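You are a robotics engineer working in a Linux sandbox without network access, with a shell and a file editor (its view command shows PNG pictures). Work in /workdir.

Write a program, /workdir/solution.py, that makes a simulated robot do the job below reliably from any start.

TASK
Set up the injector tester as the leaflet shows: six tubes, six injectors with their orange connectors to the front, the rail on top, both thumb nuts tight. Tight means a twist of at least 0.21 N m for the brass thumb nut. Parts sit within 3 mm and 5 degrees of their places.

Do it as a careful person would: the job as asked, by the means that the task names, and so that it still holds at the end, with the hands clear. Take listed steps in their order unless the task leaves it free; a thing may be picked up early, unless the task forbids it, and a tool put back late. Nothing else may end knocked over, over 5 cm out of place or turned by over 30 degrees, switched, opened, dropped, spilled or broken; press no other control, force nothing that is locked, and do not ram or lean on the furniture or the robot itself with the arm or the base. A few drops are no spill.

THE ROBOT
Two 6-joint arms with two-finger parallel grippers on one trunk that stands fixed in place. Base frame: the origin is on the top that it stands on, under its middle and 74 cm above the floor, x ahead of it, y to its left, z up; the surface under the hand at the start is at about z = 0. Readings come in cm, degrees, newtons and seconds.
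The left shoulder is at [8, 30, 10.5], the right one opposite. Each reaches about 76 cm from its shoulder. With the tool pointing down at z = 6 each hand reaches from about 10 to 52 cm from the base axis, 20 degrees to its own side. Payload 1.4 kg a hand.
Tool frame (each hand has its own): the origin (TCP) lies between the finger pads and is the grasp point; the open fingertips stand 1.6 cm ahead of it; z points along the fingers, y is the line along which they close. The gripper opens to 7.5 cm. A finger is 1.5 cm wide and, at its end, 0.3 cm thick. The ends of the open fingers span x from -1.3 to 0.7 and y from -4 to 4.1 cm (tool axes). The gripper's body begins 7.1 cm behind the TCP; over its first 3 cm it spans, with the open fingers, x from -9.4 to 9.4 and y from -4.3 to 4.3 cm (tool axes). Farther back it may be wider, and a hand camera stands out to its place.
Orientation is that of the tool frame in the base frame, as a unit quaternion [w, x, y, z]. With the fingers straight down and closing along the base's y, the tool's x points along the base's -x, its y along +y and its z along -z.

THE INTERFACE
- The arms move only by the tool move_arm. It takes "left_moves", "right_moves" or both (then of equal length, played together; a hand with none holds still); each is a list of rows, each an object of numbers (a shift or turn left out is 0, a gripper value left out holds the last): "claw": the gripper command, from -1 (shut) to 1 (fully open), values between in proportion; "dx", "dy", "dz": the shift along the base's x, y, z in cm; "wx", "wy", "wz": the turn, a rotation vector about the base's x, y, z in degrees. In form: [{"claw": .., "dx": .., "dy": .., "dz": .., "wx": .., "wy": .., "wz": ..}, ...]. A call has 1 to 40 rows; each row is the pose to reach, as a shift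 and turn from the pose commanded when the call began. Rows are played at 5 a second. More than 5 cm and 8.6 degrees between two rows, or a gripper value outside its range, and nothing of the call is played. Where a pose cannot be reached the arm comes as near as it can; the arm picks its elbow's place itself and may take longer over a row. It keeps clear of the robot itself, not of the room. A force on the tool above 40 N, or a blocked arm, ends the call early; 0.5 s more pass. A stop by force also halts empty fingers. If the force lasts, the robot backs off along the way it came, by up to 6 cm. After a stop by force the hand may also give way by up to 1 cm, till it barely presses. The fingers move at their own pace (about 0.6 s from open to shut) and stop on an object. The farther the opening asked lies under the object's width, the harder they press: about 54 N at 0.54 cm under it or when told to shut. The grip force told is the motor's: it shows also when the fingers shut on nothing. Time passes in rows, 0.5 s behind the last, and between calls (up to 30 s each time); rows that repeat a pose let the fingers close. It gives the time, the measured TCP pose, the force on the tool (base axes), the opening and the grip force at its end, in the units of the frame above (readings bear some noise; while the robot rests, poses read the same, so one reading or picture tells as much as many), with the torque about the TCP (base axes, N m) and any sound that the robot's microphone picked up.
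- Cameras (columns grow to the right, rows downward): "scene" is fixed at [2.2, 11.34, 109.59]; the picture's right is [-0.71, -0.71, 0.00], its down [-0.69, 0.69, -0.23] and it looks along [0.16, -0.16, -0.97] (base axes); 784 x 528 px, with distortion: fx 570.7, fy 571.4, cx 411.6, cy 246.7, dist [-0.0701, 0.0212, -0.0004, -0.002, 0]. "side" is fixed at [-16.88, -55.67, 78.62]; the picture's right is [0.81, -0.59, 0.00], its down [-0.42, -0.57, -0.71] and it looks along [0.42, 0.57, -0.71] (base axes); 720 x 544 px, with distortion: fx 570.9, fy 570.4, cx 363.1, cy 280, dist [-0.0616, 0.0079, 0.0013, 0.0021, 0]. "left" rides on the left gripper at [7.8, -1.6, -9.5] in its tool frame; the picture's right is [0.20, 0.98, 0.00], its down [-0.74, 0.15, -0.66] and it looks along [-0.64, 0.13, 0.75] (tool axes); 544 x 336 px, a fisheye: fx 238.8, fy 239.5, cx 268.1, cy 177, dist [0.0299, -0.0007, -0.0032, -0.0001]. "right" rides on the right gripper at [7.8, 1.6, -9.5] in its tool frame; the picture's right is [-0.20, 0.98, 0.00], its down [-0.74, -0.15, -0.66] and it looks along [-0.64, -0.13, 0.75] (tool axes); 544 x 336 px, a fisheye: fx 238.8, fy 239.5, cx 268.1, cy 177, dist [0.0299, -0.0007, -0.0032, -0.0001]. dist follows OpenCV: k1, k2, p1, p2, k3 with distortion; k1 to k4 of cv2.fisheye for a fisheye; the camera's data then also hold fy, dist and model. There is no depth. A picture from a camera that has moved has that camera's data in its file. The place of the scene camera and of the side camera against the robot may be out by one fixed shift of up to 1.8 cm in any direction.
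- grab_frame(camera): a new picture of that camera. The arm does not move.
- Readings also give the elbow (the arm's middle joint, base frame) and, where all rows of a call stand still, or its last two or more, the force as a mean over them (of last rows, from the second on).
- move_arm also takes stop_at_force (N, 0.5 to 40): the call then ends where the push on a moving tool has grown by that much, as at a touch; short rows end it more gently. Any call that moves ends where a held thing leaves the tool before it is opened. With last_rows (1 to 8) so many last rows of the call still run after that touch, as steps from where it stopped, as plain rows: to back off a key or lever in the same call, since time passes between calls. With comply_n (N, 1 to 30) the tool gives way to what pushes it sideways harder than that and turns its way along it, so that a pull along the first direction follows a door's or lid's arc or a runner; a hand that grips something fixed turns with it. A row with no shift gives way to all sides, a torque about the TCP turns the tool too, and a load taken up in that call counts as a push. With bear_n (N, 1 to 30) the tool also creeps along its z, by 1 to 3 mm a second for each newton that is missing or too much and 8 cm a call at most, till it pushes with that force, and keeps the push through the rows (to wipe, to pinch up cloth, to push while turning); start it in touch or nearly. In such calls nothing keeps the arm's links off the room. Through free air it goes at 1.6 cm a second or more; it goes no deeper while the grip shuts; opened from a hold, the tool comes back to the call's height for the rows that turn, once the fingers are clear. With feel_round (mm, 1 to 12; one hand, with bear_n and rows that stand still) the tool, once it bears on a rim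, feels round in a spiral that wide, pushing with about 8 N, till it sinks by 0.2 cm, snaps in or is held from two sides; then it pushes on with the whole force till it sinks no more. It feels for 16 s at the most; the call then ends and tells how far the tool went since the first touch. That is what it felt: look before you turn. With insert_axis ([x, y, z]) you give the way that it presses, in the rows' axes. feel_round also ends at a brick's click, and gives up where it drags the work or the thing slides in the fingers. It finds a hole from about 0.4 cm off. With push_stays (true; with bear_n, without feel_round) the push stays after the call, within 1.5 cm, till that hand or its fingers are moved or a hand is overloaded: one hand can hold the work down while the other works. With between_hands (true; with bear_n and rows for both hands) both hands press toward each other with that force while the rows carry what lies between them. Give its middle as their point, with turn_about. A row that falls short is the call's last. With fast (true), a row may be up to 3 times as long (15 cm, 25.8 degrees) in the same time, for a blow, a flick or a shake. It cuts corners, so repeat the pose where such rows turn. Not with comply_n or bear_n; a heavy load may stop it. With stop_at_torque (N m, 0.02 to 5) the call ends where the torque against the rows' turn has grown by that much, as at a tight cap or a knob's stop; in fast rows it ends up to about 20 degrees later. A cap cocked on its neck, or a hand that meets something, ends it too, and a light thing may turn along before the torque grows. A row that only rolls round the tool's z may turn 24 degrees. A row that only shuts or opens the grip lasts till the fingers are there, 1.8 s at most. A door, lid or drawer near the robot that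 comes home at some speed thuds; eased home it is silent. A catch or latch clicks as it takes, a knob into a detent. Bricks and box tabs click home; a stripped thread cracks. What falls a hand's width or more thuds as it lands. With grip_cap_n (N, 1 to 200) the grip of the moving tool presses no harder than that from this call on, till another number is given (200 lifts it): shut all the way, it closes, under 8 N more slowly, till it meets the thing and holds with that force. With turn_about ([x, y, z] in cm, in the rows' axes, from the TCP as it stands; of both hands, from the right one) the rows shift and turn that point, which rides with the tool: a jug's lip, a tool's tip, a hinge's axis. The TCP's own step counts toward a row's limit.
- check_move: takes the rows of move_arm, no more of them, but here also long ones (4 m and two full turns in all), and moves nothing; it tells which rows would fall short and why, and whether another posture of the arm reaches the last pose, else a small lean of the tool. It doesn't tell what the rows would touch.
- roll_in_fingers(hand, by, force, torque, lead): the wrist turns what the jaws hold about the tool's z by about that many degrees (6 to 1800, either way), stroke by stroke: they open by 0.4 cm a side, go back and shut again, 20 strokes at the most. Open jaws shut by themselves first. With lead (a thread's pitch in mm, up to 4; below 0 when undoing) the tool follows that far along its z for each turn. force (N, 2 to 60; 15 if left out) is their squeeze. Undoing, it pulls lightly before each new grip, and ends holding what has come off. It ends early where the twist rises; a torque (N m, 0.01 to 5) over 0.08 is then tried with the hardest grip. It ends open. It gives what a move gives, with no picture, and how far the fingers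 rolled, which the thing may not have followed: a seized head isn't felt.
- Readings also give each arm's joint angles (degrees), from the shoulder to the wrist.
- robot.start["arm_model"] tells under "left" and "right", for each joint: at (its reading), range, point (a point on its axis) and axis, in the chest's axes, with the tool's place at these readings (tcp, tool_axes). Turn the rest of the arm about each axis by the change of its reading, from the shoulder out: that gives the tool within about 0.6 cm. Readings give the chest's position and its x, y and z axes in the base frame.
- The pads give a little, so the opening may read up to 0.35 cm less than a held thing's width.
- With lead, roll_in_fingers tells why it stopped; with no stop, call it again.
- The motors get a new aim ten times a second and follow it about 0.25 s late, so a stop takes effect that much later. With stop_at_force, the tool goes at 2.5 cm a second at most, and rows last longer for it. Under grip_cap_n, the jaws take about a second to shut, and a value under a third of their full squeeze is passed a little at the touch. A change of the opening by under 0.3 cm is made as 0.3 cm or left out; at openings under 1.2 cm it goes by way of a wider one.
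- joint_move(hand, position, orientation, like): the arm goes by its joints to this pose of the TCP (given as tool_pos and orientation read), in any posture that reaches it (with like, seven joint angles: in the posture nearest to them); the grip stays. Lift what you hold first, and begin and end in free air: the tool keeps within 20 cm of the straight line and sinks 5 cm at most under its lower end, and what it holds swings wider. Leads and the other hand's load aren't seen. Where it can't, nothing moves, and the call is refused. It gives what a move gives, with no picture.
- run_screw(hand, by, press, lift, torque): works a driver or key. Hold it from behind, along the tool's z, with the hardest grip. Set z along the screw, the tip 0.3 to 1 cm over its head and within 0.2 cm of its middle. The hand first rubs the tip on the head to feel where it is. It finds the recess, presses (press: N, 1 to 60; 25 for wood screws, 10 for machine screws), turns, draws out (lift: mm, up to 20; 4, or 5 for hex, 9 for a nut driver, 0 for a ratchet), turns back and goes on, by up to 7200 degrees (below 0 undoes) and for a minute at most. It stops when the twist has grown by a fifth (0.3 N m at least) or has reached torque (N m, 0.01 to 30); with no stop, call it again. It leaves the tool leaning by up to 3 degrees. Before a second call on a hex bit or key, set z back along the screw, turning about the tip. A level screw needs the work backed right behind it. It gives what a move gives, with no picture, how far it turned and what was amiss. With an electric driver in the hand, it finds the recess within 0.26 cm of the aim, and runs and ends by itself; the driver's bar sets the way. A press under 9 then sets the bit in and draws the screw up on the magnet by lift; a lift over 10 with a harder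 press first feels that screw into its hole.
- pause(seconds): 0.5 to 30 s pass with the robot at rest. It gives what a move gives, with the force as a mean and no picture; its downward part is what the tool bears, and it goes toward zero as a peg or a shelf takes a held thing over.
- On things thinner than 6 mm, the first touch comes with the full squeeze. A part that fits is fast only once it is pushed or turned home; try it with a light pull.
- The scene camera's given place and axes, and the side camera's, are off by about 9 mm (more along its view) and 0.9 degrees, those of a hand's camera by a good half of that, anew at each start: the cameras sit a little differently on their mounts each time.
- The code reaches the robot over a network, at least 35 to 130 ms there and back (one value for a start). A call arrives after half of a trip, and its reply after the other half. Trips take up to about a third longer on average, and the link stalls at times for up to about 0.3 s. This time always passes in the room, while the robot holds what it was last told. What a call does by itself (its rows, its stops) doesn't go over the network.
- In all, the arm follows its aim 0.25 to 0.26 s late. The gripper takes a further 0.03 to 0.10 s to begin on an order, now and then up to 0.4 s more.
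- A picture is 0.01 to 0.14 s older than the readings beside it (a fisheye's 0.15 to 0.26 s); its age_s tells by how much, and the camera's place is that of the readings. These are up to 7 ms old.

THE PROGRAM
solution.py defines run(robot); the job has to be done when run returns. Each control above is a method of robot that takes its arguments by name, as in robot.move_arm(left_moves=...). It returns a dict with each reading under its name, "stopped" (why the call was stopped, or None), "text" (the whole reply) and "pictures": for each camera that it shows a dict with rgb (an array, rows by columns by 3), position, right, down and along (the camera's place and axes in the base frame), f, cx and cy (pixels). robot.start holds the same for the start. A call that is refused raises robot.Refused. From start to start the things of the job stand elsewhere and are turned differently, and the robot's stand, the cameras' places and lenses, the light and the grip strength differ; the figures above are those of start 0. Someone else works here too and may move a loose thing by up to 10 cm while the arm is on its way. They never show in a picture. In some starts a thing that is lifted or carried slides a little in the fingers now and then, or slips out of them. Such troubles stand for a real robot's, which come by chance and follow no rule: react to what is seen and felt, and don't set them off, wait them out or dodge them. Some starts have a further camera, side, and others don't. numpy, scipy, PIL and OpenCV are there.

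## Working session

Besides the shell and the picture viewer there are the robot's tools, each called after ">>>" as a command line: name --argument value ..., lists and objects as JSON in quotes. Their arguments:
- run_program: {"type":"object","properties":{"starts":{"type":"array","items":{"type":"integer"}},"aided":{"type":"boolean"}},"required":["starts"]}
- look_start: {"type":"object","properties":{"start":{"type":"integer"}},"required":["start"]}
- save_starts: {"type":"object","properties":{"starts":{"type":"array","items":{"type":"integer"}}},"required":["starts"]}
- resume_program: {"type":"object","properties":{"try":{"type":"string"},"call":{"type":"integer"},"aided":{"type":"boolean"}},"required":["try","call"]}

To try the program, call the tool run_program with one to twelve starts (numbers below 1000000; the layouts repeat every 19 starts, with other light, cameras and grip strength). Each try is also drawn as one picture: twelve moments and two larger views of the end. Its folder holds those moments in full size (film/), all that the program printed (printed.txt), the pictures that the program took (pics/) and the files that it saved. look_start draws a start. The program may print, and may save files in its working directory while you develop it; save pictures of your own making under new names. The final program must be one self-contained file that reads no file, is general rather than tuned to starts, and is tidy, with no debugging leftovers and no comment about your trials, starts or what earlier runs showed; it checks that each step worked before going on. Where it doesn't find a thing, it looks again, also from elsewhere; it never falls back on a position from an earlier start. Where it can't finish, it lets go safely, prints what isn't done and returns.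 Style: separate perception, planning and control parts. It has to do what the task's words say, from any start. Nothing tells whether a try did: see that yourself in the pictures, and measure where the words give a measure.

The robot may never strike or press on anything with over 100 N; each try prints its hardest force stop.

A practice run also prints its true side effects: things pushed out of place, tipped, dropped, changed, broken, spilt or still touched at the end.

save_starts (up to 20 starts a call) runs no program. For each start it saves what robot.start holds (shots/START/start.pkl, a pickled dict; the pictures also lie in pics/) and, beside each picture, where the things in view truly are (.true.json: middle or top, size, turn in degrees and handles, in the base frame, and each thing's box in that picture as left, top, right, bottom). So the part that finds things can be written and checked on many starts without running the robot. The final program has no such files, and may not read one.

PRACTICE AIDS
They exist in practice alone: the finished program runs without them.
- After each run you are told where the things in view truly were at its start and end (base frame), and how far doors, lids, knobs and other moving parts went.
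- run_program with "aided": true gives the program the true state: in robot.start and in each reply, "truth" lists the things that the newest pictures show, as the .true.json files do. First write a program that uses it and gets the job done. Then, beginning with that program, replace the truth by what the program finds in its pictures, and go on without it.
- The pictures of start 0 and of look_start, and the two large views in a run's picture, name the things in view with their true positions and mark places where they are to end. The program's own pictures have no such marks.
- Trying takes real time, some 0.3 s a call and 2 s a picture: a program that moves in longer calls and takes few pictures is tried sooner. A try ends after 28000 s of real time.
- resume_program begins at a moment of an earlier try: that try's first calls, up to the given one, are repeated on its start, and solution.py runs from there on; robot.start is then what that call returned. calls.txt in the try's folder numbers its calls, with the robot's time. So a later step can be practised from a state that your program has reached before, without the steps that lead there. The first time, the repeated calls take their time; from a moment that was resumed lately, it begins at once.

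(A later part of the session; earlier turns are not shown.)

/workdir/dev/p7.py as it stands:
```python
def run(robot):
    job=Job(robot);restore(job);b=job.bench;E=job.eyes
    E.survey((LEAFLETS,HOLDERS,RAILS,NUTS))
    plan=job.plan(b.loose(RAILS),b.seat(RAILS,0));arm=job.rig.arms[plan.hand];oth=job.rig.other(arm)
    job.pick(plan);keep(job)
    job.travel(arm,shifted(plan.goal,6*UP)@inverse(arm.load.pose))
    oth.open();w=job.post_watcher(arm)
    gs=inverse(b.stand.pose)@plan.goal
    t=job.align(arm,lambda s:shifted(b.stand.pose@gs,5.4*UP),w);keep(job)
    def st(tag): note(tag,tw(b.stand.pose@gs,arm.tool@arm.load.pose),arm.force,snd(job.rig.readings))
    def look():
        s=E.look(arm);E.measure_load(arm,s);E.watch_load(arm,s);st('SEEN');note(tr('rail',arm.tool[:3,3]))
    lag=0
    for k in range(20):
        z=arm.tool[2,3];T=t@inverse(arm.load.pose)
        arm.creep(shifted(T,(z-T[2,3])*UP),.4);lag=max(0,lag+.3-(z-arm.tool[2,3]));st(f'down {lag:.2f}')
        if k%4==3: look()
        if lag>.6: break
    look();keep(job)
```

```bash
cd /workdir; ls dev dev/src runs; cat dev/mk.sh dev/probe.sh; wc -l dev/src/*.py
```

```text
dev:
R.py
S.py
ba0.py
ba1.py
base.py
cal2.py
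cam.py
chk.py
chk2.py
chk3.py
crops.py
e1.py
ed.py
fing.pkl
fing.py
fing2.py
geo.py
hook.py
inj.pkl
inj2.py
k.py
kfit.py
kfit2.py
kin.py
kin0.py
lay.py
lib0.py
mk.sh
mont.py
nutlog.py
o1
o2
ortho.py
p0.py
p1.py
p10.py
p11.py
p12.py
p2.py
p3.py
p4.py
p5.py
p6.py
p7.py
p8.py
p9.py
probe.sh
rail2.py
raw.py
replay.py
show0.py
shp.py
src
src_v1
src_v2
src_v3
st3.pkl
st3.py
st4.pkl
st4.py
stand1.pkl
stand1.py
stand2.pkl
stand2.py
stands.pkl
t0.py
t2.py
t3.py
t4.py
t_det.py
t_fall.py
t_lie.py
t_plan.py
t_rail.py
t_stand.py
trk.py
util.py
world.py
yawlog.py
z1.py
z2.py

dev/src:
00_head.py
10_kin.py
20_solid.py
25_models.py
26_things.py
30_picture.py
40_fit.py
50_calib.py
55_survey.py
57_bench.py
60_space.py
62_grasp.py
64_plan.py
70_arm.py
75_eyes.py
78_scout.py
80_carry.py
85_nuts.py
90_job.py

runs:
002_start0
003_start0
003_start19
003_start38
004_start0
005_start1
006_start1
006_start7
007_start10
008_start10
008_start12
009_start10
010_start10
011_start10
012_start10
013_start10
014_start10
015_start10
015_start12
015_start9
016_start0
016_start1
016_start10
016_start11
016_start2
016_start3
016_start4
016_start5
016_start6
016_start7
016_start8
016_start9
017_start0
018_start13
018_start14
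018_start18
018_start3
019_start0
019_start1
019_start11
019_start15
019_start17
019_start2
019_start4
019_start6
019_start8
019_start9
020_start0
020_start1
020_start10
020_start11
020_start12
020_start2
020_start4
020_start5
020_start6
020_start7
020_start8
020_start9
#!/bin/bash
cd /workdir; cat dev/src/*.py > dev/S.py
#!/bin/bash
# probe.sh p7.py [state.pkl]  -> solution.py
cd /workdir/dev; ./mk.sh; cat S.py $1 hook.py > ../solution.py
if [ -n "$2" ]; then echo "_STATE='$(base64 -w0 $2)'" >> ../solution.py; fi
python3 -m py_compile ../solution.py
   104 dev/src/00_head.py
    74 dev/src/10_kin.py
   169 dev/src/20_solid.py
    43 dev/src/25_models.py
    37 dev/src/26_things.py
   109 dev/src/30_picture.py
   158 dev/src/40_fit.py
   110 dev/src/50_calib.py
   165 dev/src/55_survey.py
   144 dev/src/57_bench.py
   149 dev/src/60_space.py
   142 dev/src/62_grasp.py
   152 dev/src/64_plan.py
   171 dev/src/70_arm.py
   204 dev/src/75_eyes.py
   142 dev/src/78_scout.py
   184 dev/src/80_carry.py
   139 dev/src/85_nuts.py
   201 dev/src/90_job.py
  2597 total
```

```bash
cd /workdir/dev/src; cat 00_head.py 10_kin.py 20_solid.py 25_models.py 26_things.py
```

```text
"""Sets up the injector tester: six tubes, six injectors, the rail and two thumb nuts.

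The file has four parts:
  geometry    rigid poses, the arms' kinematics and the shapes of the things
  perception  finding things in pictures, and calibrating the arms against the stand
  planning    choice of arm, grasp and free paths
  control     moving the arms, and the steps of the job with their checks

Lengths are in cm, forces in N, and angles in radians unless a name says otherwise.
A pose is a 4 x 4 matrix; a twist is a shift and a rotation vector in a pose's own axes.
"""
import collections
import contextlib
import functools
import itertools

import cv2
import numpy as np
from scipy.linalg import block_diag
from scipy.spatial.distance import cdist
from scipy.spatial.transform import Rotation

DEG = np.pi / 180
HANDS = ("left", "right")
SIDE = {"left": 1, "right": -1}
UP = np.array([0.0, 0.0, 1.0])


# ======================================================================================
# Geometry: poses
# ======================================================================================

def rot_x(a):
    c, s = np.cos(a), np.sin(a)
    return np.array([[1, 0, 0], [0, c, -s], [0, s, c]])


def rot_y(a):
    c, s = np.cos(a), np.sin(a)
    return np.array([[c, 0, s], [0, 1, 0], [-s, 0, c]])


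def rot_z(a):
    c, s = np.cos(a), np.sin(a)
    return np.array([[c, -s, 0], [s, c, 0], [0, 0, 1]])


def make_pose(position=(0, 0, 0), rotation=None):
    pose = np.eye(4)
    pose[:3, 3] = position
    if rotation is not None:
        pose[:3, :3] = rotation
    return pose


def inverse(pose):
    back = pose[:3, :3].T
    return make_pose(-back @ pose[:3, 3], back)


def transform(pose, points):
    return np.asarray(points, float) @ pose[:3, :3].T + pose[:3, 3]


def shifted(pose, shift):
    return make_pose(pose[:3, 3] + shift, pose[:3, :3])


def from_twist(twist):
    return make_pose(twist[:3], cv2.Rodrigues(np.array(twist[3:], float))[0])


def twist_between(start, end):
    step = inverse(start) @ end
    return np.r_[step[:3, 3], Rotation.from_matrix(step[:3, :3]).as_rotvec()]


def adjoint(pose):
    """Turns a twist in a pose's own axes into the same motion in the axes that the pose is given in."""
    turn = pose[:3, :3]
    return np.block([[turn, np.cross(pose[:3, 3], turn.T).T], [np.zeros((3, 3)), turn]])


def unit(vectors):
    return vectors / (np.linalg.norm(vectors, axis=-1, keepdims=True) + 1e-12)


def wrap(angle):
    return (angle + np.pi) % (2 * np.pi) - np.pi


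def yaw_of(pose):
    return np.arctan2(pose[1, 0] - pose[0, 1], pose[0, 0] + pose[1, 1])


def tilt_of(pose):
    return np.arccos(np.clip(pose[2, 2], -1, 1))


def spread(shift, turn_deg):
    """Covariance of a twist from standard deviations (one for all axes, or one for each)."""
    return np.diag(np.r_[np.ones(3) * shift, np.ones(3) * turn_deg * DEG] ** 2 + 1e-10)


# ======================================================================================
# Geometry: kinematics
# ======================================================================================

JOINT_RANGE = DEG * np.array([[-148, 173], [-88, 118], [26, 175], [-88, 88], [2, 178], [-118, 118]])
SHOULDER_OUT = 2.0
UPPER_ARM = 26.4
FOREARM = np.array([24.5, 0.0, 6.0])
WRIST_DROP = 7.4
WRIST_TO_TCP = np.array([4.4, 0.0, 16.63])
TOOL_DOWN = np.diag([-1.0, 1.0, -1.0])


def arm_base(hand):
    return np.array([6.0, 30.0 * SIDE[hand], 10.5])


def arm_chain(hand, joints):
    """Points on the six joint axes, the axes, and the tool's pose."""
    side = SIDE[hand]
    turn = rot_z(-side * joints[0])
    across = turn[:, 1]
    shoulder = arm_base(hand) + SHOULDER_OUT * turn[:, 0]
    turn = turn @ rot_y(joints[1])
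    elbow = shoulder + UPPER_ARM * turn[:, 2]
    turn = turn @ rot_y(joints[2] - np.pi / 2)
    knuckle = elbow + turn @ FOREARM
    turn = turn @ rot_y(joints[3] - np.pi / 2)
    wrist = knuckle - WRIST_DROP * turn[:, 2]
    swing = side * turn[:, 0]
    turn = turn @ rot_x(side * (joints[4] - np.pi / 2)) @ rot_z(side * joints[5])
    points = np.array([arm_base(hand), shoulder, elbow, knuckle, wrist, wrist])
    axes = np.array([-side * UP, across, across, across, swing, side * turn[:, 2]])
    turn = turn @ TOOL_DOWN
    return points, axes, make_pose(wrist + turn @ WRIST_TO_TCP, turn)


def solve_joints(hand, tool):
    """Joint angles of the ideal arm for a tool pose, or None if it is out of reach."""
    side = SIDE[hand]
    wrist = transform(tool, -WRIST_TO_TCP) - arm_base(hand)
    heading = np.arctan2(wrist[1], wrist[0])
    m = rot_z(-heading) @ tool[:3, :3] @ TOOL_DOWN
    swing = np.arcsin(np.clip(-m[1, 2], -1, 1))
    pitch = np.arctan2(m[0, 2], m[2, 2])
    roll = np.arctan2(m[1, 0], m[1, 1])
    out = np.hypot(wrist[0], wrist[1]) - SHOULDER_OUT + WRIST_DROP * np.sin(pitch)
    up = wrist[2] + WRIST_DROP * np.cos(pitch)
    span, fore = np.hypot(out, up), np.hypot(FOREARM[0], FOREARM[2])
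    if not 5 < span < UPPER_ARM + fore:
        return None
    lift = np.arctan2(out, up) - np.arccos((UPPER_ARM**2 + span**2 - fore**2) / (2 * UPPER_ARM * span))
    bend = (np.arccos((span**2 - UPPER_ARM**2 - fore**2) / (2 * UPPER_ARM * fore))
            + np.arctan2(FOREARM[2], FOREARM[0]))
    return np.array([-side * heading, lift, bend, pitch - lift - bend + np.pi,
                     np.pi / 2 + side * swing, side * roll])


def joint_slack(joints):
    """Degrees that the joints have left; below 0 if one is past its end or there are no such joints."""
    if joints is None:
        return -90.0
    return min((joints - JOINT_RANGE[:, 0]).min(), (JOINT_RANGE[:, 1] - joints).min()) / DEG


def camera_mount(hand):
    """Design pose of a hand's camera in its tool frame."""
    side = SIDE[hand]
    along = unit(np.array([-0.643, 0.133 * side, 0.7545]))
    right = unit(np.array([0.202 * side, 0.979, 0.0]))
    down = unit(np.cross(along, right))
    return make_pose([7.785, -1.614 * side, -9.505], np.c_[np.cross(down, along), down, along])


# ======================================================================================
# Geometry: shapes
# ======================================================================================

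# Seen at less than this sine, a face of this paint mirrors its surroundings and shows no outline.
GLARE = {"red": 0.2}


class Solid:
    """A convex solid lofted between two polygons. With a paint, its outline can be sought."""

    def __init__(self, lower, upper, paint=None, step=0.3):
        lower, upper = np.array(lower, float), np.array(upper, float)
        self.corners = np.vstack([lower, upper])
        self.centre = self.corners.mean(0)
        self.radius = np.linalg.norm(self.corners - self.centre, axis=1).max()
        self.paint, self.glare = paint, GLARE.get(paint, 0.0)
        n = len(lower)
        lower_next, upper_next = np.roll(lower, -1, 0), np.roll(upper, -1, 0)
        normals = unit(np.vstack([np.cross(upper_next - lower, upper - lower_next),
                                  np.cross(lower, lower_next).sum(0),
                                  np.cross(upper, upper_next).sum(0)]))
        middles = np.vstack([(lower + upper + lower_next + upper_next) / 4, lower.mean(0), upper.mean(0)])
        self.normals = normals * np.sign(np.sum(normals * (middles - self.centre), 1))[:, None]
        self.offsets = np.sum(self.normals * middles, 1)
        points, tangents, faces = [], [], []
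        for i in range(n):
            for a, b, other in ((lower[i], lower_next[i], n), (upper[i], upper_next[i], n + 1),
                                (lower[i], upper[i], (i - 1) % n)):
                count = max(1, round(np.linalg.norm(b - a) / step))
                points += [a + (b - a) * (k + 0.5) / count for k in range(count)]
                tangents += [unit(b - a)] * count
                faces += [(i, other)] * count
        self.points, self.tangents, self.faces = np.array(points), np.array(tangents), np.array(faces)

    def outline(self, eye):
        """Points of the silhouette seen from eye, its directions, and directions that lead outside."""
        heights = (self.normals @ eye - self.offsets)[self.faces]
        rim = (heights.min(1) <= 0) & (heights.max(1) > self.glare * np.linalg.norm(self.points - eye, axis=1))
        points, tangents = self.points[rim], self.tangents[rim]
        outward = unit(np.cross(tangents, points - eye))
        return points, tangents, outward * np.sign(np.sum(outward * (points - self.centre), 1))[:, None]

    def hides(self, eye, points, margin):
        """Which points the solid, grown by margin, hides from eye."""
        rays = points - eye
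        along = np.clip(rays @ (self.centre - eye) / np.sum(rays * rays, 1), 0, 1)
        hidden = np.linalg.norm(eye + along[:, None] * rays - self.centre, axis=1) < self.radius + margin
        if hidden.any():
            room = self.offsets + margin - self.normals @ eye
            rate = rays[hidden] @ self.normals.T + 1e-12
            cut = room / rate
            hidden[hidden] = np.where(rate < 0, cut, 0).max(1) < np.where(rate > 0, cut, 1).min(1, initial=1)
        return hidden

    def distance(self, points):
        """About how far points lie outside the solid."""
        return (points @ self.normals.T - self.offsets).max(1)


class Ring:
    """The rim of a hole in a face that looks along +z; its far side shows lower by depth."""

    def __init__(self, centre, radius, paint, depth=0.0, count=24):
        angles = np.arange(count) * 2 * np.pi / count
        self.outward = np.c_[np.cos(angles), np.sin(angles), np.zeros(count)]
        self.points = centre + radius * self.outward
        self.points = np.vstack([self.points, self.points - depth * UP])
        self.outward = np.vstack([self.outward, self.outward])
        self.paint = paint

    def outline(self, eye):
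        to_eye = unit(eye - self.points)
        near = np.sum(to_eye * self.outward, 1) > 0
        seen = (to_eye[:, 2] > 0.2) & (near == (np.arange(len(near)) < len(near) // 2))
        return self.points[seen], np.cross(UP, self.outward[seen]), self.outward[seen]


class Band(Ring):
    """A painted band round a shaft."""

    def __init__(self, radius, z0, z1, paint):
        super().__init__(z1 * UP, radius, paint, z1 - z0, 28)

    def outline(self, eye):
        seen = np.sum(unit(eye - self.points) * self.outward, 1) > 0.25
        seen &= np.linalg.norm(eye - self.points, axis=1) < 30
        across = np.outer(np.repeat([1, -1], len(seen) // 2), UP)
        return self.points[seen], np.cross(UP, self.outward[seen]), across[seen]


class Graduation(Ring):
    """A thin dark line round a glass, which shows only from near and from the side."""

    def __init__(self, height, radius):
        super().__init__(height * UP, radius, "line", count=20)

    def outline(self, eye):
        to_eye = eye - self.points
        seen = (np.linalg.norm(to_eye, axis=1) < 24) & (np.abs(np.sum(unit(to_eye) * self.outward, 1)) > 0.3)
        seen[len(seen) // 2:] &= np.sum(to_eye * self.outward, 1)[len(seen) // 2:] > 0
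        return self.points[seen], np.cross(UP, self.outward[seen]), self.outward[seen]


def rectangle(x0, x1, y0, y1, z):
    return np.array([[x0, y0, z], [x1, y0, z], [x1, y1, z], [x0, y1, z]], float)


def block(half_x, half_y, z0, z1, paint=None, step=0.5):
    return Solid(rectangle(-half_x, half_x, -half_y, half_y, z0),
                 rectangle(-half_x, half_x, -half_y, half_y, z1), paint, step)


def drum(radius, z0, z1, paint=None, y=0.0, top_radius=None, sides=24, step=0.25):
    angles = np.arange(sides) * 2 * np.pi / sides
    circle = 1.004 * np.c_[np.cos(angles), np.sin(angles), np.zeros(sides)]
    return Solid(radius * circle + [0, y, z0], (top_radius or radius) * circle + [0, y, z1], paint, step)


@functools.lru_cache(maxsize=None)
def surface_points(shape):
    """Points spread over a shape's surface, more densely on small solids and on edges."""
    clouds = []
    for solid in shape:
        if isinstance(solid, Solid):
            spacing = np.clip(solid.radius / 9, 0.9, 2.5)
            low, high = solid.corners.min(0), solid.corners.max(0)
            grid = np.stack(np.meshgrid(*[np.linspace(a, b, int((b - a) / spacing) + 2)
                                          for a, b in zip(low, high)]), -1).reshape(-1, 3)
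            heights = grid @ solid.normals.T - solid.offsets
            grid -= heights.max(1)[:, None] * solid.normals[heights.argmax(1)]
            clouds += [solid.corners, solid.points,
                       grid[(np.abs(heights.max(1)) < 0.6 * spacing) & (solid.distance(grid) < 0.02)]]
    points = np.vstack(clouds)
    return points[np.unique(np.floor(points / 0.8), axis=0, return_index=True)[1]]


class Body:
    """A shape (a tuple of solids and rings) at a pose, with the covariance of that pose."""

    def __init__(self, shape, pose, cov=None):
        self.shape, self.pose, self.cov = shape, pose, cov

    @property
    def position(self):
        return self.pose[:3, 3]

    @property
    def solids(self):
        return [piece for piece in self.shape if isinstance(piece, Solid)]

    @property
    def surface(self):
        return transform(self.pose, surface_points(self.shape))

    @property
    def bottom(self):
        return min(transform(self.pose, solid.corners)[:, 2].min() for solid in self.solids)

    def distance(self, points):
        local = transform(inverse(self.pose), points)
        return np.min([solid.distance(local) for solid in self.solids], axis=0)

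    def hides(self, eye, points, margin=0.1):
        back = inverse(self.pose)
        eye, points = transform(back, eye), transform(back, points)
        return np.any([solid.hides(eye, points, margin) for solid in self.solids], axis=0)


FINGER_SECTIONS = np.array([
    [[-0.52, 0.01, 1.58], [0.59, 0.01, 1.59], [0.63, 0.28, 1.60], [-0.45, 0.28, 1.60]],
    [[-2.44, 0.05, -0.63], [0.71, 0.04, -0.83], [0.67, 0.75, -1.17], [-2.80, 0.71, -1.00]],
    [[-6.53, 0.35, -5.17], [0.55, 0.33, -5.25], [0.65, 2.53, -5.38], [-6.50, 2.54, -5.20]]])


@functools.lru_cache(maxsize=None)
def gripper_shape(hand, width):
    """The fingers at an opening, their slide and the gripper's body, in the tool frame."""
    side, half, shape = SIDE[hand], width / 2, []
    for way, root in ((side, -6.87), (-side, -6.15)):
        sections = np.array([*FINGER_SECTIONS, FINGER_SECTIONS[2] * [1, 1, 0] + [0, 0, root]])
        sections = (sections + [0, half, 0]) * [1, way, 1]
        shape += [Solid(a, b, "black", 0.2) for a, b in zip(sections, sections[1:])]
        shape.append(Solid(*[rectangle(-9.5, -6.5, way * (half + 0.3), way * (half + 2.55), z) for z in (-5.25, root)]))
    slide = [rectangle(-1, 0.75, side * (half - 3.54), side * (half + 1), z) for z in (-6.39, -7.2)]
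    housing = [rectangle(-9.4, 0.75, -max(half + 2, 4.6), max(half + 2, 4.6), z) for z in (-6.8, -11)]
    return (*shape, Solid(*slide, "black"), Solid(*housing))


def row_of_balls(start, end, radius, count):
    return np.c_[np.linspace(start, end, count), np.full(count, radius)]


HAND_BALLS = {hand: np.vstack([row_of_balls([-4.4, 0, -11], [-4.4, 0, -19], 3.8, 4),
                               row_of_balls([0, 0, -14.5], [7, -1.5 * SIDE[hand], -13], 1.8, 4),
                               [8.5, -1.75 * SIDE[hand], -10.6, 2.3]]) for hand in HANDS}
# The mast and the arms' feet, with the room that the robot keeps round them.
TRUNK_BALLS = np.vstack([[0, 0, 2, 8], row_of_balls([0, 0, 7], [-12, 0, 50], 4, 12),
                         *[row_of_balls([5, y - 8, 3], [5, y + 8, 3], 6.3, 5) for y in (30, -30)],
                         *[row_of_balls([6, y, 3], [6, y, 8], 7, 2) for y in (30, -30)]])


def arm_balls(hand, joints, tool):
    """Balls (x, y, z, radius) that cover an arm: those of its foot and upper arm, and those beyond."""
    (base, shoulder, elbow, knuckle, wrist, _), axes, _ = arm_chain(hand, joints)
    motor = wrist + 6.5 * SIDE[hand] * axes[4]
    on_hand = HAND_BALLS[hand]
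    return (np.vstack([row_of_balls(base * [1, 1, 0], base, 4.5, 4), row_of_balls(shoulder, elbow, 4.2, 9)]),
            np.vstack([row_of_balls((elbow + knuckle) / 2, knuckle, 4.0, 4), row_of_balls(knuckle, motor, 4.3, 3),
                       np.c_[transform(tool, on_hand[:, :3]), on_hand[:, 3]]]))


# The stand's frame lies under its middle on the bench; x points to its back, y along it to the left.
HOLE_Y = 4.6 * (2.5 - np.arange(6))
STUD_Y = (15.2, -15.2)
FLOOR_Z = 2.0
PLATE_Z = 6.7
STUD_TOP = 20.5

STAND = (block(4.99, 19.5, 0.05, 0.37, "slate"), block(3.89, 16.93, 0.41, 1.98, "blue"),
         block(2.7, 17.02, 2.63, 2.66, "steel"), block(2.71, 17.0, PLATE_Z - 0.03, PLATE_Z, "steel"),
         *[drum(0.38, PLATE_Z, STUD_TOP, "any", y, sides=12, step=0.25) for y in STUD_Y],
         *[Ring([0, y, z], 1.57, "any", 0.18) for y in HOLE_Y for z in (2.63, 6.66)])


# A part's frame lies in the middle of its foot, and is turned like the stand's once it is in place.
def connector():
    slant = make_pose([0, 0, 3.574], rot_y(0.378 - np.pi / 2))
    half = np.array([[0.546, -0.61], [0.546, 0.61], [0.417, 0.74], [-0.417, 0.74]])
    faces = [np.c_[np.vstack([half, -half]), np.full(8, z)] for z in (0.5, 2.414)]
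    return Solid(*[transform(slant, face) for face in faces], "orange", 0.2)


TUBE = (drum(1.49, 0, 8.2, "glass"), drum(1.5, 8.2, 10, "white"), Ring([0, 0, 9.96], 0.725, "any", 0.06),
        *[Graduation(z, 1.5) for z in np.arange(1.22, 8, 1.56)])
INJECTOR = (drum(0.49, 0, 0.22, "any", top_radius=0.69), drum(0.69, 0.22, 1.6, "any"), Band(0.7, 0.59, 0.82, "green"),
            drum(0.93, 1.6, 3.2, "any"), drum(0.94, 3.2, 4.79, "black"),
            drum(0.94, 4.79, 5.39, "black", top_radius=0.54), drum(0.54, 5.39, 5.9, "black"),
            drum(0.69, 5.9, 6.59, "black"), drum(0.69, 6.59, 6.8, "black", top_radius=0.52), connector())
RAIL = (block(1.27, 16.74, 0.03, 2.54, "red", 0.35), drum(0.7, 2.54, 3.1), drum(0.55, 3.1, 3.6, "brass", sides=12),
        drum(0.57, 3.6, 4.1, "brass", top_radius=0.3, sides=12),
        *[Ring([0, y, 2.54], 0.42, "shade", count=16) for y in STUD_Y])
NUT = (drum(0.89, 0, 0.88, "brass"), drum(1.39, 0.88, 1.75, "brass"), drum(1.39, 1.75, 1.9, "brass", top_radius=1.22),
       Ring([0, 0, 1.87], 0.4, "shade", count=12))
HOLDER = (block(5.75, 7.5, 0, 2.2, "white"),)
LEAFLET = (Solid(rectangle(0, 0.4, -21, 21, 0), rectangle(15.1, 15.5, -21, 21, 26.5), "white", 1.0),
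           Solid(rectangle(1, 19.3, -12, 12, 0), rectangle(12, 12.4, -12, 12, 20), None, 2.0))
```

```bash
cd /workdir/dev/src; cat 30_picture.py 40_fit.py 50_calib.py
```

```text
# ======================================================================================
# Perception: pictures
# ======================================================================================

WOOD = np.array([0.72, 0.61, 0.47], np.float32)


def ramp(value, zero, one):
    return np.clip((value - zero) / (one - zero), 0, 1)


def likeness(colours, paint):
    """How much colours (balanced on the bench's wood) look like a paint, from 0 to 1."""
    r, g, b = colours[..., 0], colours[..., 1], colours[..., 2]
    light = (r + g + b) / 3
    warm = (r - b) / (r + b + 0.04)
    ruddy = (r - g) / (r + g + 0.04)
    if paint == "black":
        return ramp(light, 0.45, 0.27) * ramp(warm, 0.42, 0.25)
    if paint == "slate":
        return ramp(warm, 0.16, 0.05)
    if paint == "blue":
        return ramp(warm, -0.07, -0.2)
    if paint == "green":
        return ramp(ruddy, -0.02, -0.12) * ramp(g - b, 0, 0.05)
    if paint == "steel":
        return ramp(np.abs(warm - 0.03), 0.15, 0.08) * ramp(light, 0.22, 0.35)
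    if paint == "white":
        return ramp(np.abs(warm - 0.02), 0.16, 0.08) * ramp(light, 0.35, 0.55)
    if paint == "glass":
        return ramp(warm, 0.195, 0.14) * ramp(light, 0.2, 0.3)
    if paint == "red":
        return ramp(ruddy, 0.2, 0.42)
    if paint == "orange":
        return ramp(ruddy, 0.13, 0.22) * ramp(ruddy, 0.58, 0.46) * ramp(warm, 0.3, 0.48)
    if paint == "brass":
        return ramp((g - b) / (g + b + 0.04), 0.2, 0.38) * ramp(ruddy, 0.36, 0.26)
    raise ValueError(paint)


class Picture:
    """One camera picture with its lens model."""

    def __init__(self, data):
        axes = np.array([data["right"], data["down"], data["along"]], float).T
        self.pose = make_pose(data["position"], Rotation.from_matrix(axes).as_matrix())
        self.focal = np.array([data["f"], data.get("fy", data["f"])], float)
        self.middle = np.array([data["cx"], data["cy"]], float)
        self.dist = np.array(data.get("dist", np.zeros(5)), float)
        self.fisheye = data.get("model") == "fisheye"
        self.raw = cv2.GaussianBlur(np.asarray(data["rgb"], np.float32) / 255, (0, 0), 0.6)
        self.colours = self.raw
        self.open = np.ones(self.raw.shape[:2], np.uint8)

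    def project(self, points):
        """Pixels of points that are given in the camera's frame."""
        k = self.dist
        if self.fisheye:
            r = np.hypot(points[..., 0], points[..., 1]) + 1e-9
            t = np.arctan2(r, points[..., 2])
            s = np.minimum(t * t, 2.0)
            flat = points[..., :2] * (t * (1 + s * (k[0] + s * (k[1] + s * (k[2] + s * k[3])))) / r)[..., None]
        else:
            depth = np.maximum(points[..., 2], 1e-3)
            x, y = points[..., 0] / depth, points[..., 1] / depth
            s = x * x + y * y
            scale = 1 + s * (k[0] + s * (k[1] + s * k[4]))
            flat = np.stack([x * scale + 2 * k[2] * x * y + k[3] * (s + 2 * x * x),
                             y * scale + k[2] * (s + 2 * y * y) + 2 * k[3] * x * y], -1)
        return flat * self.focal + self.middle

    def pixels(self, points):
        """Pixels of points that are given in the base frame."""
        return self.project(transform(inverse(self.pose), points))

    def shows(self, pixels, border=4):
        rows, columns = self.raw.shape[:2]
        inside = np.all((pixels > border) & (pixels < np.array([columns, rows]) - 1 - border), -1)
        if self.fisheye:
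            inside &= np.linalg.norm(pixels - [columns / 2, rows / 2], axis=-1) < columns / 2 - 6 - border
        cells = np.clip(pixels, 0, [columns - 1, rows - 1]).astype(int)
        return inside & (self.open[cells[..., 1], cells[..., 0]] > 0)

    def cover(self, balls):
        """Leave out the part of the picture that some balls (x, y, z, radius) hide."""
        for ball, local in zip(balls, transform(inverse(self.pose), balls[:, :3])):
            if local[2] > max(ball[3], 0.4 * np.hypot(local[0], local[1])):
                radius = ball[3] * self.focal[0] / (np.linalg.norm(local) if self.fisheye else local[2])
                cv2.circle(self.open, self.project(local).astype(int).tolist(), int(radius), 0, -1)

    def sample(self, pixels, image=None):
        """Colours at a two-dimensional array of pixels."""
        pixels = pixels.astype(np.float32)
        return cv2.remap(self.colours if image is None else image, pixels[..., 0], pixels[..., 1],
                         cv2.INTER_LINEAR, borderMode=cv2.BORDER_REPLICATE)

    def balance(self, middle_y, fallback=None):
        """Scale the colours so that the bench has the colour WOOD. Returns the gains."""
        x, y = np.meshgrid(np.arange(8, 58, 1.0), middle_y + np.arange(-48, 48, 1.0))
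        pixels = self.pixels(np.stack([x, y, 0 * x], -1))
        seen = self.sample(pixels, self.raw)[self.shows(pixels)]
        r, g, b = seen.T
        wood = seen[(r > 1.15 * b) & (r < 2.1 * b) & (r < 1.4 * g) & (g > 1.08 * b) & (g > 0.27)]
        gains = WOOD / np.median(wood, 0) if len(wood) > 150 else fallback
        if gains is not None:
            self.colours = self.raw * np.float32(gains)
        return gains


# ======================================================================================
# Perception: fitting shapes to their outlines in a picture
# ======================================================================================

# The bench's ledge is red and the leaflet white too, so against these any edge counts a little.
ALSO_BEHIND = {"white": "glass", "red": "red"}


def dip(inner, middle, outer):
    """By what share the middle colours are darker than those on both sides."""
    inner, middle, outer = inner.sum(-1), middle.sum(-1), outer.sum(-1)
    return np.maximum(0, 1 - middle / ((inner + outer) / 2 - np.abs(inner - outer) / 4 + 0.02))


class Outline:
    """The visible outline of some bodies in a picture, and how it moves with a frame that carries them."""

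    def __init__(self, picture, bodies, screens, frame):
        eye = picture.pose[:3, 3]
        chunks, paints, owners = [np.zeros((0, 9))], [], []
        for index, body in enumerate(bodies):
            local_eye = transform(inverse(body.pose), eye)
            for piece in body.shape:
                if piece.paint is None:
                    continue
                points, tangents, outward = piece.outline(local_eye)
                keep = np.ones(len(points), bool)
                before = points + (0.06 if isinstance(piece, Solid) else 1.0) * unit(local_eye - points)
                beyond = local_eye + 3 * (points + 0.05 * outward - local_eye)
                for solid in body.solids:
                    if solid is not piece and solid.paint != "glass" and keep.any():
                        tested = beyond if solid.paint == piece.paint else before
                        keep[keep] = ~solid.hides(local_eye, tested[keep], -0.01)
                turn = body.pose[:3, :3].T
                chunks.append(np.c_[transform(body.pose, points), tangents @ turn, outward @ turn][keep])
                paints += [piece.paint] * keep.sum()
                owners += [index] * keep.sum()
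        table, paints, owners = np.vstack(chunks), np.array(paints, str), np.array(owners, int)
        keep = picture.shows(picture.pixels(table[:, :3]))
        for index, body in enumerate(list(bodies) + list(screens)):
            tested = keep & (owners != index)
            keep[tested] = ~body.hides(eye, table[tested, :3] + 0.3 * unit(eye - table[tested, :3]))
        self.share = keep.sum() / max(1, len(keep))
        points, tangents, outward = table[keep, :3], table[keep, 3:6], table[keep, 6:]
        self.picture, self.paints, self.owners, self.points = picture, paints[keep], owners[keep], points
        self.pixels = picture.pixels(points)
        slopes = np.stack([picture.pixels(points + 1e-3 * axis) - self.pixels for axis in np.eye(3)], -1) / 1e-3
        normals = unit(np.einsum("nij,nj->ni", slopes, tangents))[:, ::-1] * [1, -1]
        self.normals = normals * np.sign(np.einsum("ni,nij,nj->n", normals, slopes, outward))[:, None]
        slopes = slopes @ frame[:3, :3]
        levers = transform(inverse(frame), points)
        self.motion = np.concatenate([slopes, np.cross(levers[:, None, :], slopes)], -1)

    def __len__(self):
        return len(self.pixels)

    def _contrast(self, inner, middle, outer):
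        """How well the colours across the outline (a row for each point) suit its paints."""
        change = np.linalg.norm(inner - outer, axis=-1)
        score = ramp(change, 0.02, 0.2)
        for paint in set(self.paints):
            rows = self.paints == paint
            if paint == "any":
                score[rows] *= 0.5
            elif paint == "glass":
                score[rows] = 0.5 * ramp(change[rows], 0.015, 0.1)
            elif paint == "line":
                score[rows] = 0.6 * ramp(dip(inner[rows], middle[rows], outer[rows]), 0.01, 0.15)
            elif paint == "shade":
                score[rows] = ramp(inner[rows].sum(-1) / (outer[rows].sum(-1) + 0.02), 0.95, 0.6)
            else:
                least = 0.3 * likeness(inner[rows], ALSO_BEHIND[paint]) if paint in ALSO_BEHIND else 0
                score[rows] = np.sqrt(score[rows]) * np.maximum(
                    likeness(inner[rows], paint) - likeness(outer[rows], paint), least)
        return score

    def scores(self, twists, depth):
        """Mean contrast of the outline when the frame moves by each of the twists."""
        pixels = self.pixels[:, None] + (self.motion @ twists.T).transpose(0, 2, 1)
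        across = depth * self.normals[:, None]
        return self._contrast(*[self.picture.sample(pixels + k * across) for k in (-1, 0, 1)]).mean(0)

    def edges(self, reach):
        """For each point: how many pixels outward the edge lies, and how clear it is."""
        steps = np.arange(-reach - 2.5, reach + 2.6, 0.5)
        lines = self.pixels[:, None] + steps[:, None] * self.normals[:, None]
        along = self.normals[:, None, ::-1] * [1, -1]
        colours = sum(self.picture.sample(lines + k * along) for k in (-1, 0, 1)) / 3
        slope = np.where((self.paints == "line")[:, None], dip(colours[:, 1:-7], colours[:, 4:-4], colours[:, 7:-1]),
                         np.linalg.norm(colours[:, 5:-3] - colours[:, 3:-5], axis=-1))
        before, peak, after = slope[:, :-2], slope[:, 1:-1], slope[:, 2:]
        clear = self._contrast(colours[:, 1:-9], colours[:, 5:-5], colours[:, 9:-1])
        clear *= (peak >= before) & (peak > after)
        steps = steps[5:-5]
        best = np.arange(len(self)), np.argmax(clear * np.sqrt(peak) * np.exp(-(steps / reach) ** 2), 1)
        fine = 0.25 * (after[best] - before[best]) / (2 * peak[best] - before[best] - after[best] + 1e-9)
        return steps[best[1]] + np.clip(fine, -0.5, 0.5), clear[best]

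    def search(self, cov, rounds=4, count=700):
        """The twist within cov that lays the outline best on the picture."""
        random = np.random.default_rng(0)
        mean, root, precision = np.zeros(6), 1.3 * np.linalg.cholesky(cov), np.linalg.inv(cov)
        for _ in range(rounds):
            twists = mean + random.normal(size=(count, 6)) @ root.T
            twists[0] = mean
            blur = np.median(np.linalg.norm(self.motion @ root, axis=(1, 2)))
            scores = self.scores(twists, np.clip(0.3 * blur, 2, 5))
            scores *= np.exp(-0.01 * np.sum(twists @ precision * twists, 1))
            best = twists[np.argsort(-scores)[:count // 25]]
            mean = best[0]
            root = np.linalg.cholesky(np.cov(best.T) + 0.03 * root @ root.T)
        return mean


class Match:
    """The result of a fit: the frame's pose and what the picture told about it.

    count points of the outline, a share of all, lie open to the camera; quality is how many of these lie on edges.
    """

    def __init__(self, pose, precision, information, quality, outline):
        self.pose, self.information, self.quality = pose, information, quality
        self.cov = np.linalg.inv(precision + information)
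        self.count, self.share = len(outline), outline.share


EDGE_NOISE = 1.5


def fit_outline(picture, bodies, screens, frame, cov):
    """Move a frame, and the bodies with it, within cov until their outlines lie on the picture's edges."""
    precision = np.linalg.inv(cov)
    twist = np.zeros(6)

    def outline_at(twist):
        moved = frame @ from_twist(twist)
        carry = moved @ inverse(frame)
        return Outline(picture, [Body(b.shape, carry @ b.pose) for b in bodies], screens, moved)

    outline = outline_at(twist)
    if len(outline) >= 8:
        twist = outline.search(cov)
    for reach in (5, 3, 2):
        outline = outline_at(twist)
        if len(outline) < 8:
            return Match(frame, precision, np.zeros((6, 6)), 0.0, outline)
        offsets, clear = outline.edges(reach)
        rates = np.einsum("ni,nij->nj", outline.normals, outline.motion)
        step = np.zeros(6)
        for width in reach * np.array([0.8, 0.5, 0.35, 0.35]):
            weights = clear / (1 + ((offsets - rates @ step) / width) ** 2) / EDGE_NOISE**2
            information = rates.T * weights @ rates
            step = np.linalg.solve(information + precision, rates.T @ (weights * offsets) - precision @ twist)
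        twist = twist_between(np.eye(4), from_twist(twist) @ from_twist(step))
    quality = np.mean((np.abs(offsets - rates @ step) < 1.2) & (clear > 0.15))
    return Match(frame @ from_twist(twist), precision, information, quality, outline)


# ======================================================================================
# Perception: calibration of the arms against the stand
# ======================================================================================

def gravity_torques(points, axes, tool):
    """About how hard the arm's own weight turns each joint, in N m."""
    centres = np.vstack([(points[1:4] + points[2:5]) / 2, transform(tool, [[-4.4, 0, -14], [-4, 0, -8.5]])])
    weights = -0.0981 * np.array([1.3, 1.0, 0.5, 0.4, 0.7])
    levers = centres[None] - points[:, None]
    moments = (levers[..., 1] * axes[:, None, 0] - levers[..., 0] * axes[:, None, 1]) * weights
    return np.triu(moments, -1).sum(1)


class Calibration:
    """Where the stand is, and where each tool truly is for given joint readings.

    The unknowns are the stand's x, y and yaw and, for each arm, the joints' offsets, their
    sag under load, a small twist of the tool and a shift of the whole arm. Every sighting
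    of the stand refines them.
    """

    SAG = DEG * np.array([0, 0.055, 0.13, 0.27, 0.62, 0])
    HOME = DEG * np.array([0, 25, 71, 84, 90, 0])
    TOOL_NOISE = spread(0.06, 0.17)

    def __init__(self):
        self.restart(np.eye(4))

    def restart(self, stand):
        arm_mean = np.r_[np.zeros(6), self.SAG, -0.07, 0, -0.09, np.zeros(6)]
        self.prior = np.r_[stand[:2, 3], yaw_of(stand), arm_mean, arm_mean]
        self.cov = block_diag(np.diag([2, 2, 2 * DEG]) ** 2, *[self._arm_cov(hand) for hand in HANDS])
        self.values, self.precision = self.prior.copy(), np.linalg.inv(self.cov)
        self.sightings = []

    def _arm_cov(self, hand):
        """At home the fingertips are read nearly right, so the arm's shift makes up for its offsets there."""
        root = np.diag(np.r_[DEG * np.array([1, 1, 1.5, 3, 2.5, 3]), 0.35 * self.SAG + 1e-5,
                             0.06, 0.06, 0.1, 0.25 * DEG, 0.25 * DEG, 1e-5, 0.5, 0.5, 0.5])
        points, axes, tool = arm_chain(hand, self.HOME)
        root[18:] -= np.cross(axes, tool[:3, 3] - points).T @ root[:6]
        return root @ root.T

    @property
    def stand(self):
        return make_pose([self.values[0], self.values[1], 0], rot_z(self.values[2]))

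    @staticmethod
    def _columns(hand):
        first = 3 + 21 * HANDS.index(hand)
        return slice(first, first + 21)

    def _errors(self, hand):
        values = self.values[self._columns(hand)]
        return values[:6], values[6:12], values[12:18], values[18:]

    def _chain(self, hand, joints, torques=None):
        offsets, sag, twist, shift = self._errors(hand)
        if torques is None:
            torques = gravity_torques(*arm_chain(hand, joints))
        points, axes, tool = arm_chain(hand, joints + offsets + sag * torques)
        return points + shift, axes, shifted(tool @ from_twist(twist), shift)

    def tool(self, hand, joints):
        """The tool's true pose at these joint readings."""
        return self._chain(hand, joints)[2]

    def joints(self, hand, tool):
        """The joint readings at which the tool truly has this pose, or None."""
        offsets, sag, twist, shift = self._errors(hand)
        true = solve_joints(hand, shifted(tool, -shift) @ inverse(from_twist(twist)))
        if true is None:
            return None
        return true - offsets - sag * gravity_torques(*arm_chain(hand, true - offsets))

    def _linearised(self, hand, joints, torques):
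        """The tool's pose in the stand's frame, and its twist for each unknown."""
        points, axes, tool = self._chain(hand, joints, torques)
        by_joint = np.c_[np.cross(axes, tool[:3, 3] - points) @ tool[:3, :3], axes @ tool[:3, :3]].T
        rates = np.zeros((6, len(self.values)))
        rates[:, :3] = -adjoint(inverse(tool) @ self.stand)[:, [0, 1, 5]]
        rates[:, self._columns(hand)] = np.c_[by_joint, by_joint * torques, np.eye(6), np.eye(6, 3) @ tool[:3, :3].T]
        return inverse(self.stand) @ tool, rates

    def count(self, hand):
        """How many sightings of the stand there are from a hand."""
        return sum(sighting[0] == hand for sighting in self.sightings)

    def uncertainty(self, hand, joints):
        """Covariance of the tool's twist against the stand."""
        rates = self._linearised(hand, joints, gravity_torques(*arm_chain(hand, joints)))[1]
        return rates @ self.cov @ rates.T + self.TOOL_NOISE

    def add(self, hand, joints, tool_in_stand, information):
        """Take in where a picture showed the tool in the stand's frame."""
        weight = np.linalg.inv(np.linalg.inv(information + 1e-3 * np.eye(6)) + self.TOOL_NOISE)
        self.sightings = [old for old in self.sightings if old[0] != hand or np.abs(old[1] - joints).max() > 4 * DEG]
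        self.sightings.append((hand, joints, gravity_torques(*arm_chain(hand, joints)), tool_in_stand, weight))
        for robust in (False, True, True):
            normal, pull = self.precision.copy(), self.precision @ (self.prior - self.values)
            for hand, joints, torques, seen, weight in self.sightings:
                expected, rates = self._linearised(hand, joints, torques)
                miss = twist_between(expected, seen)
                weight = weight / (1 + robust * (miss @ weight @ miss) / 15)
                normal += rates.T @ weight @ rates
                pull += rates.T @ weight @ miss
            self.cov = np.linalg.inv(normal)
            self.values = self.values + self.cov @ pull
```

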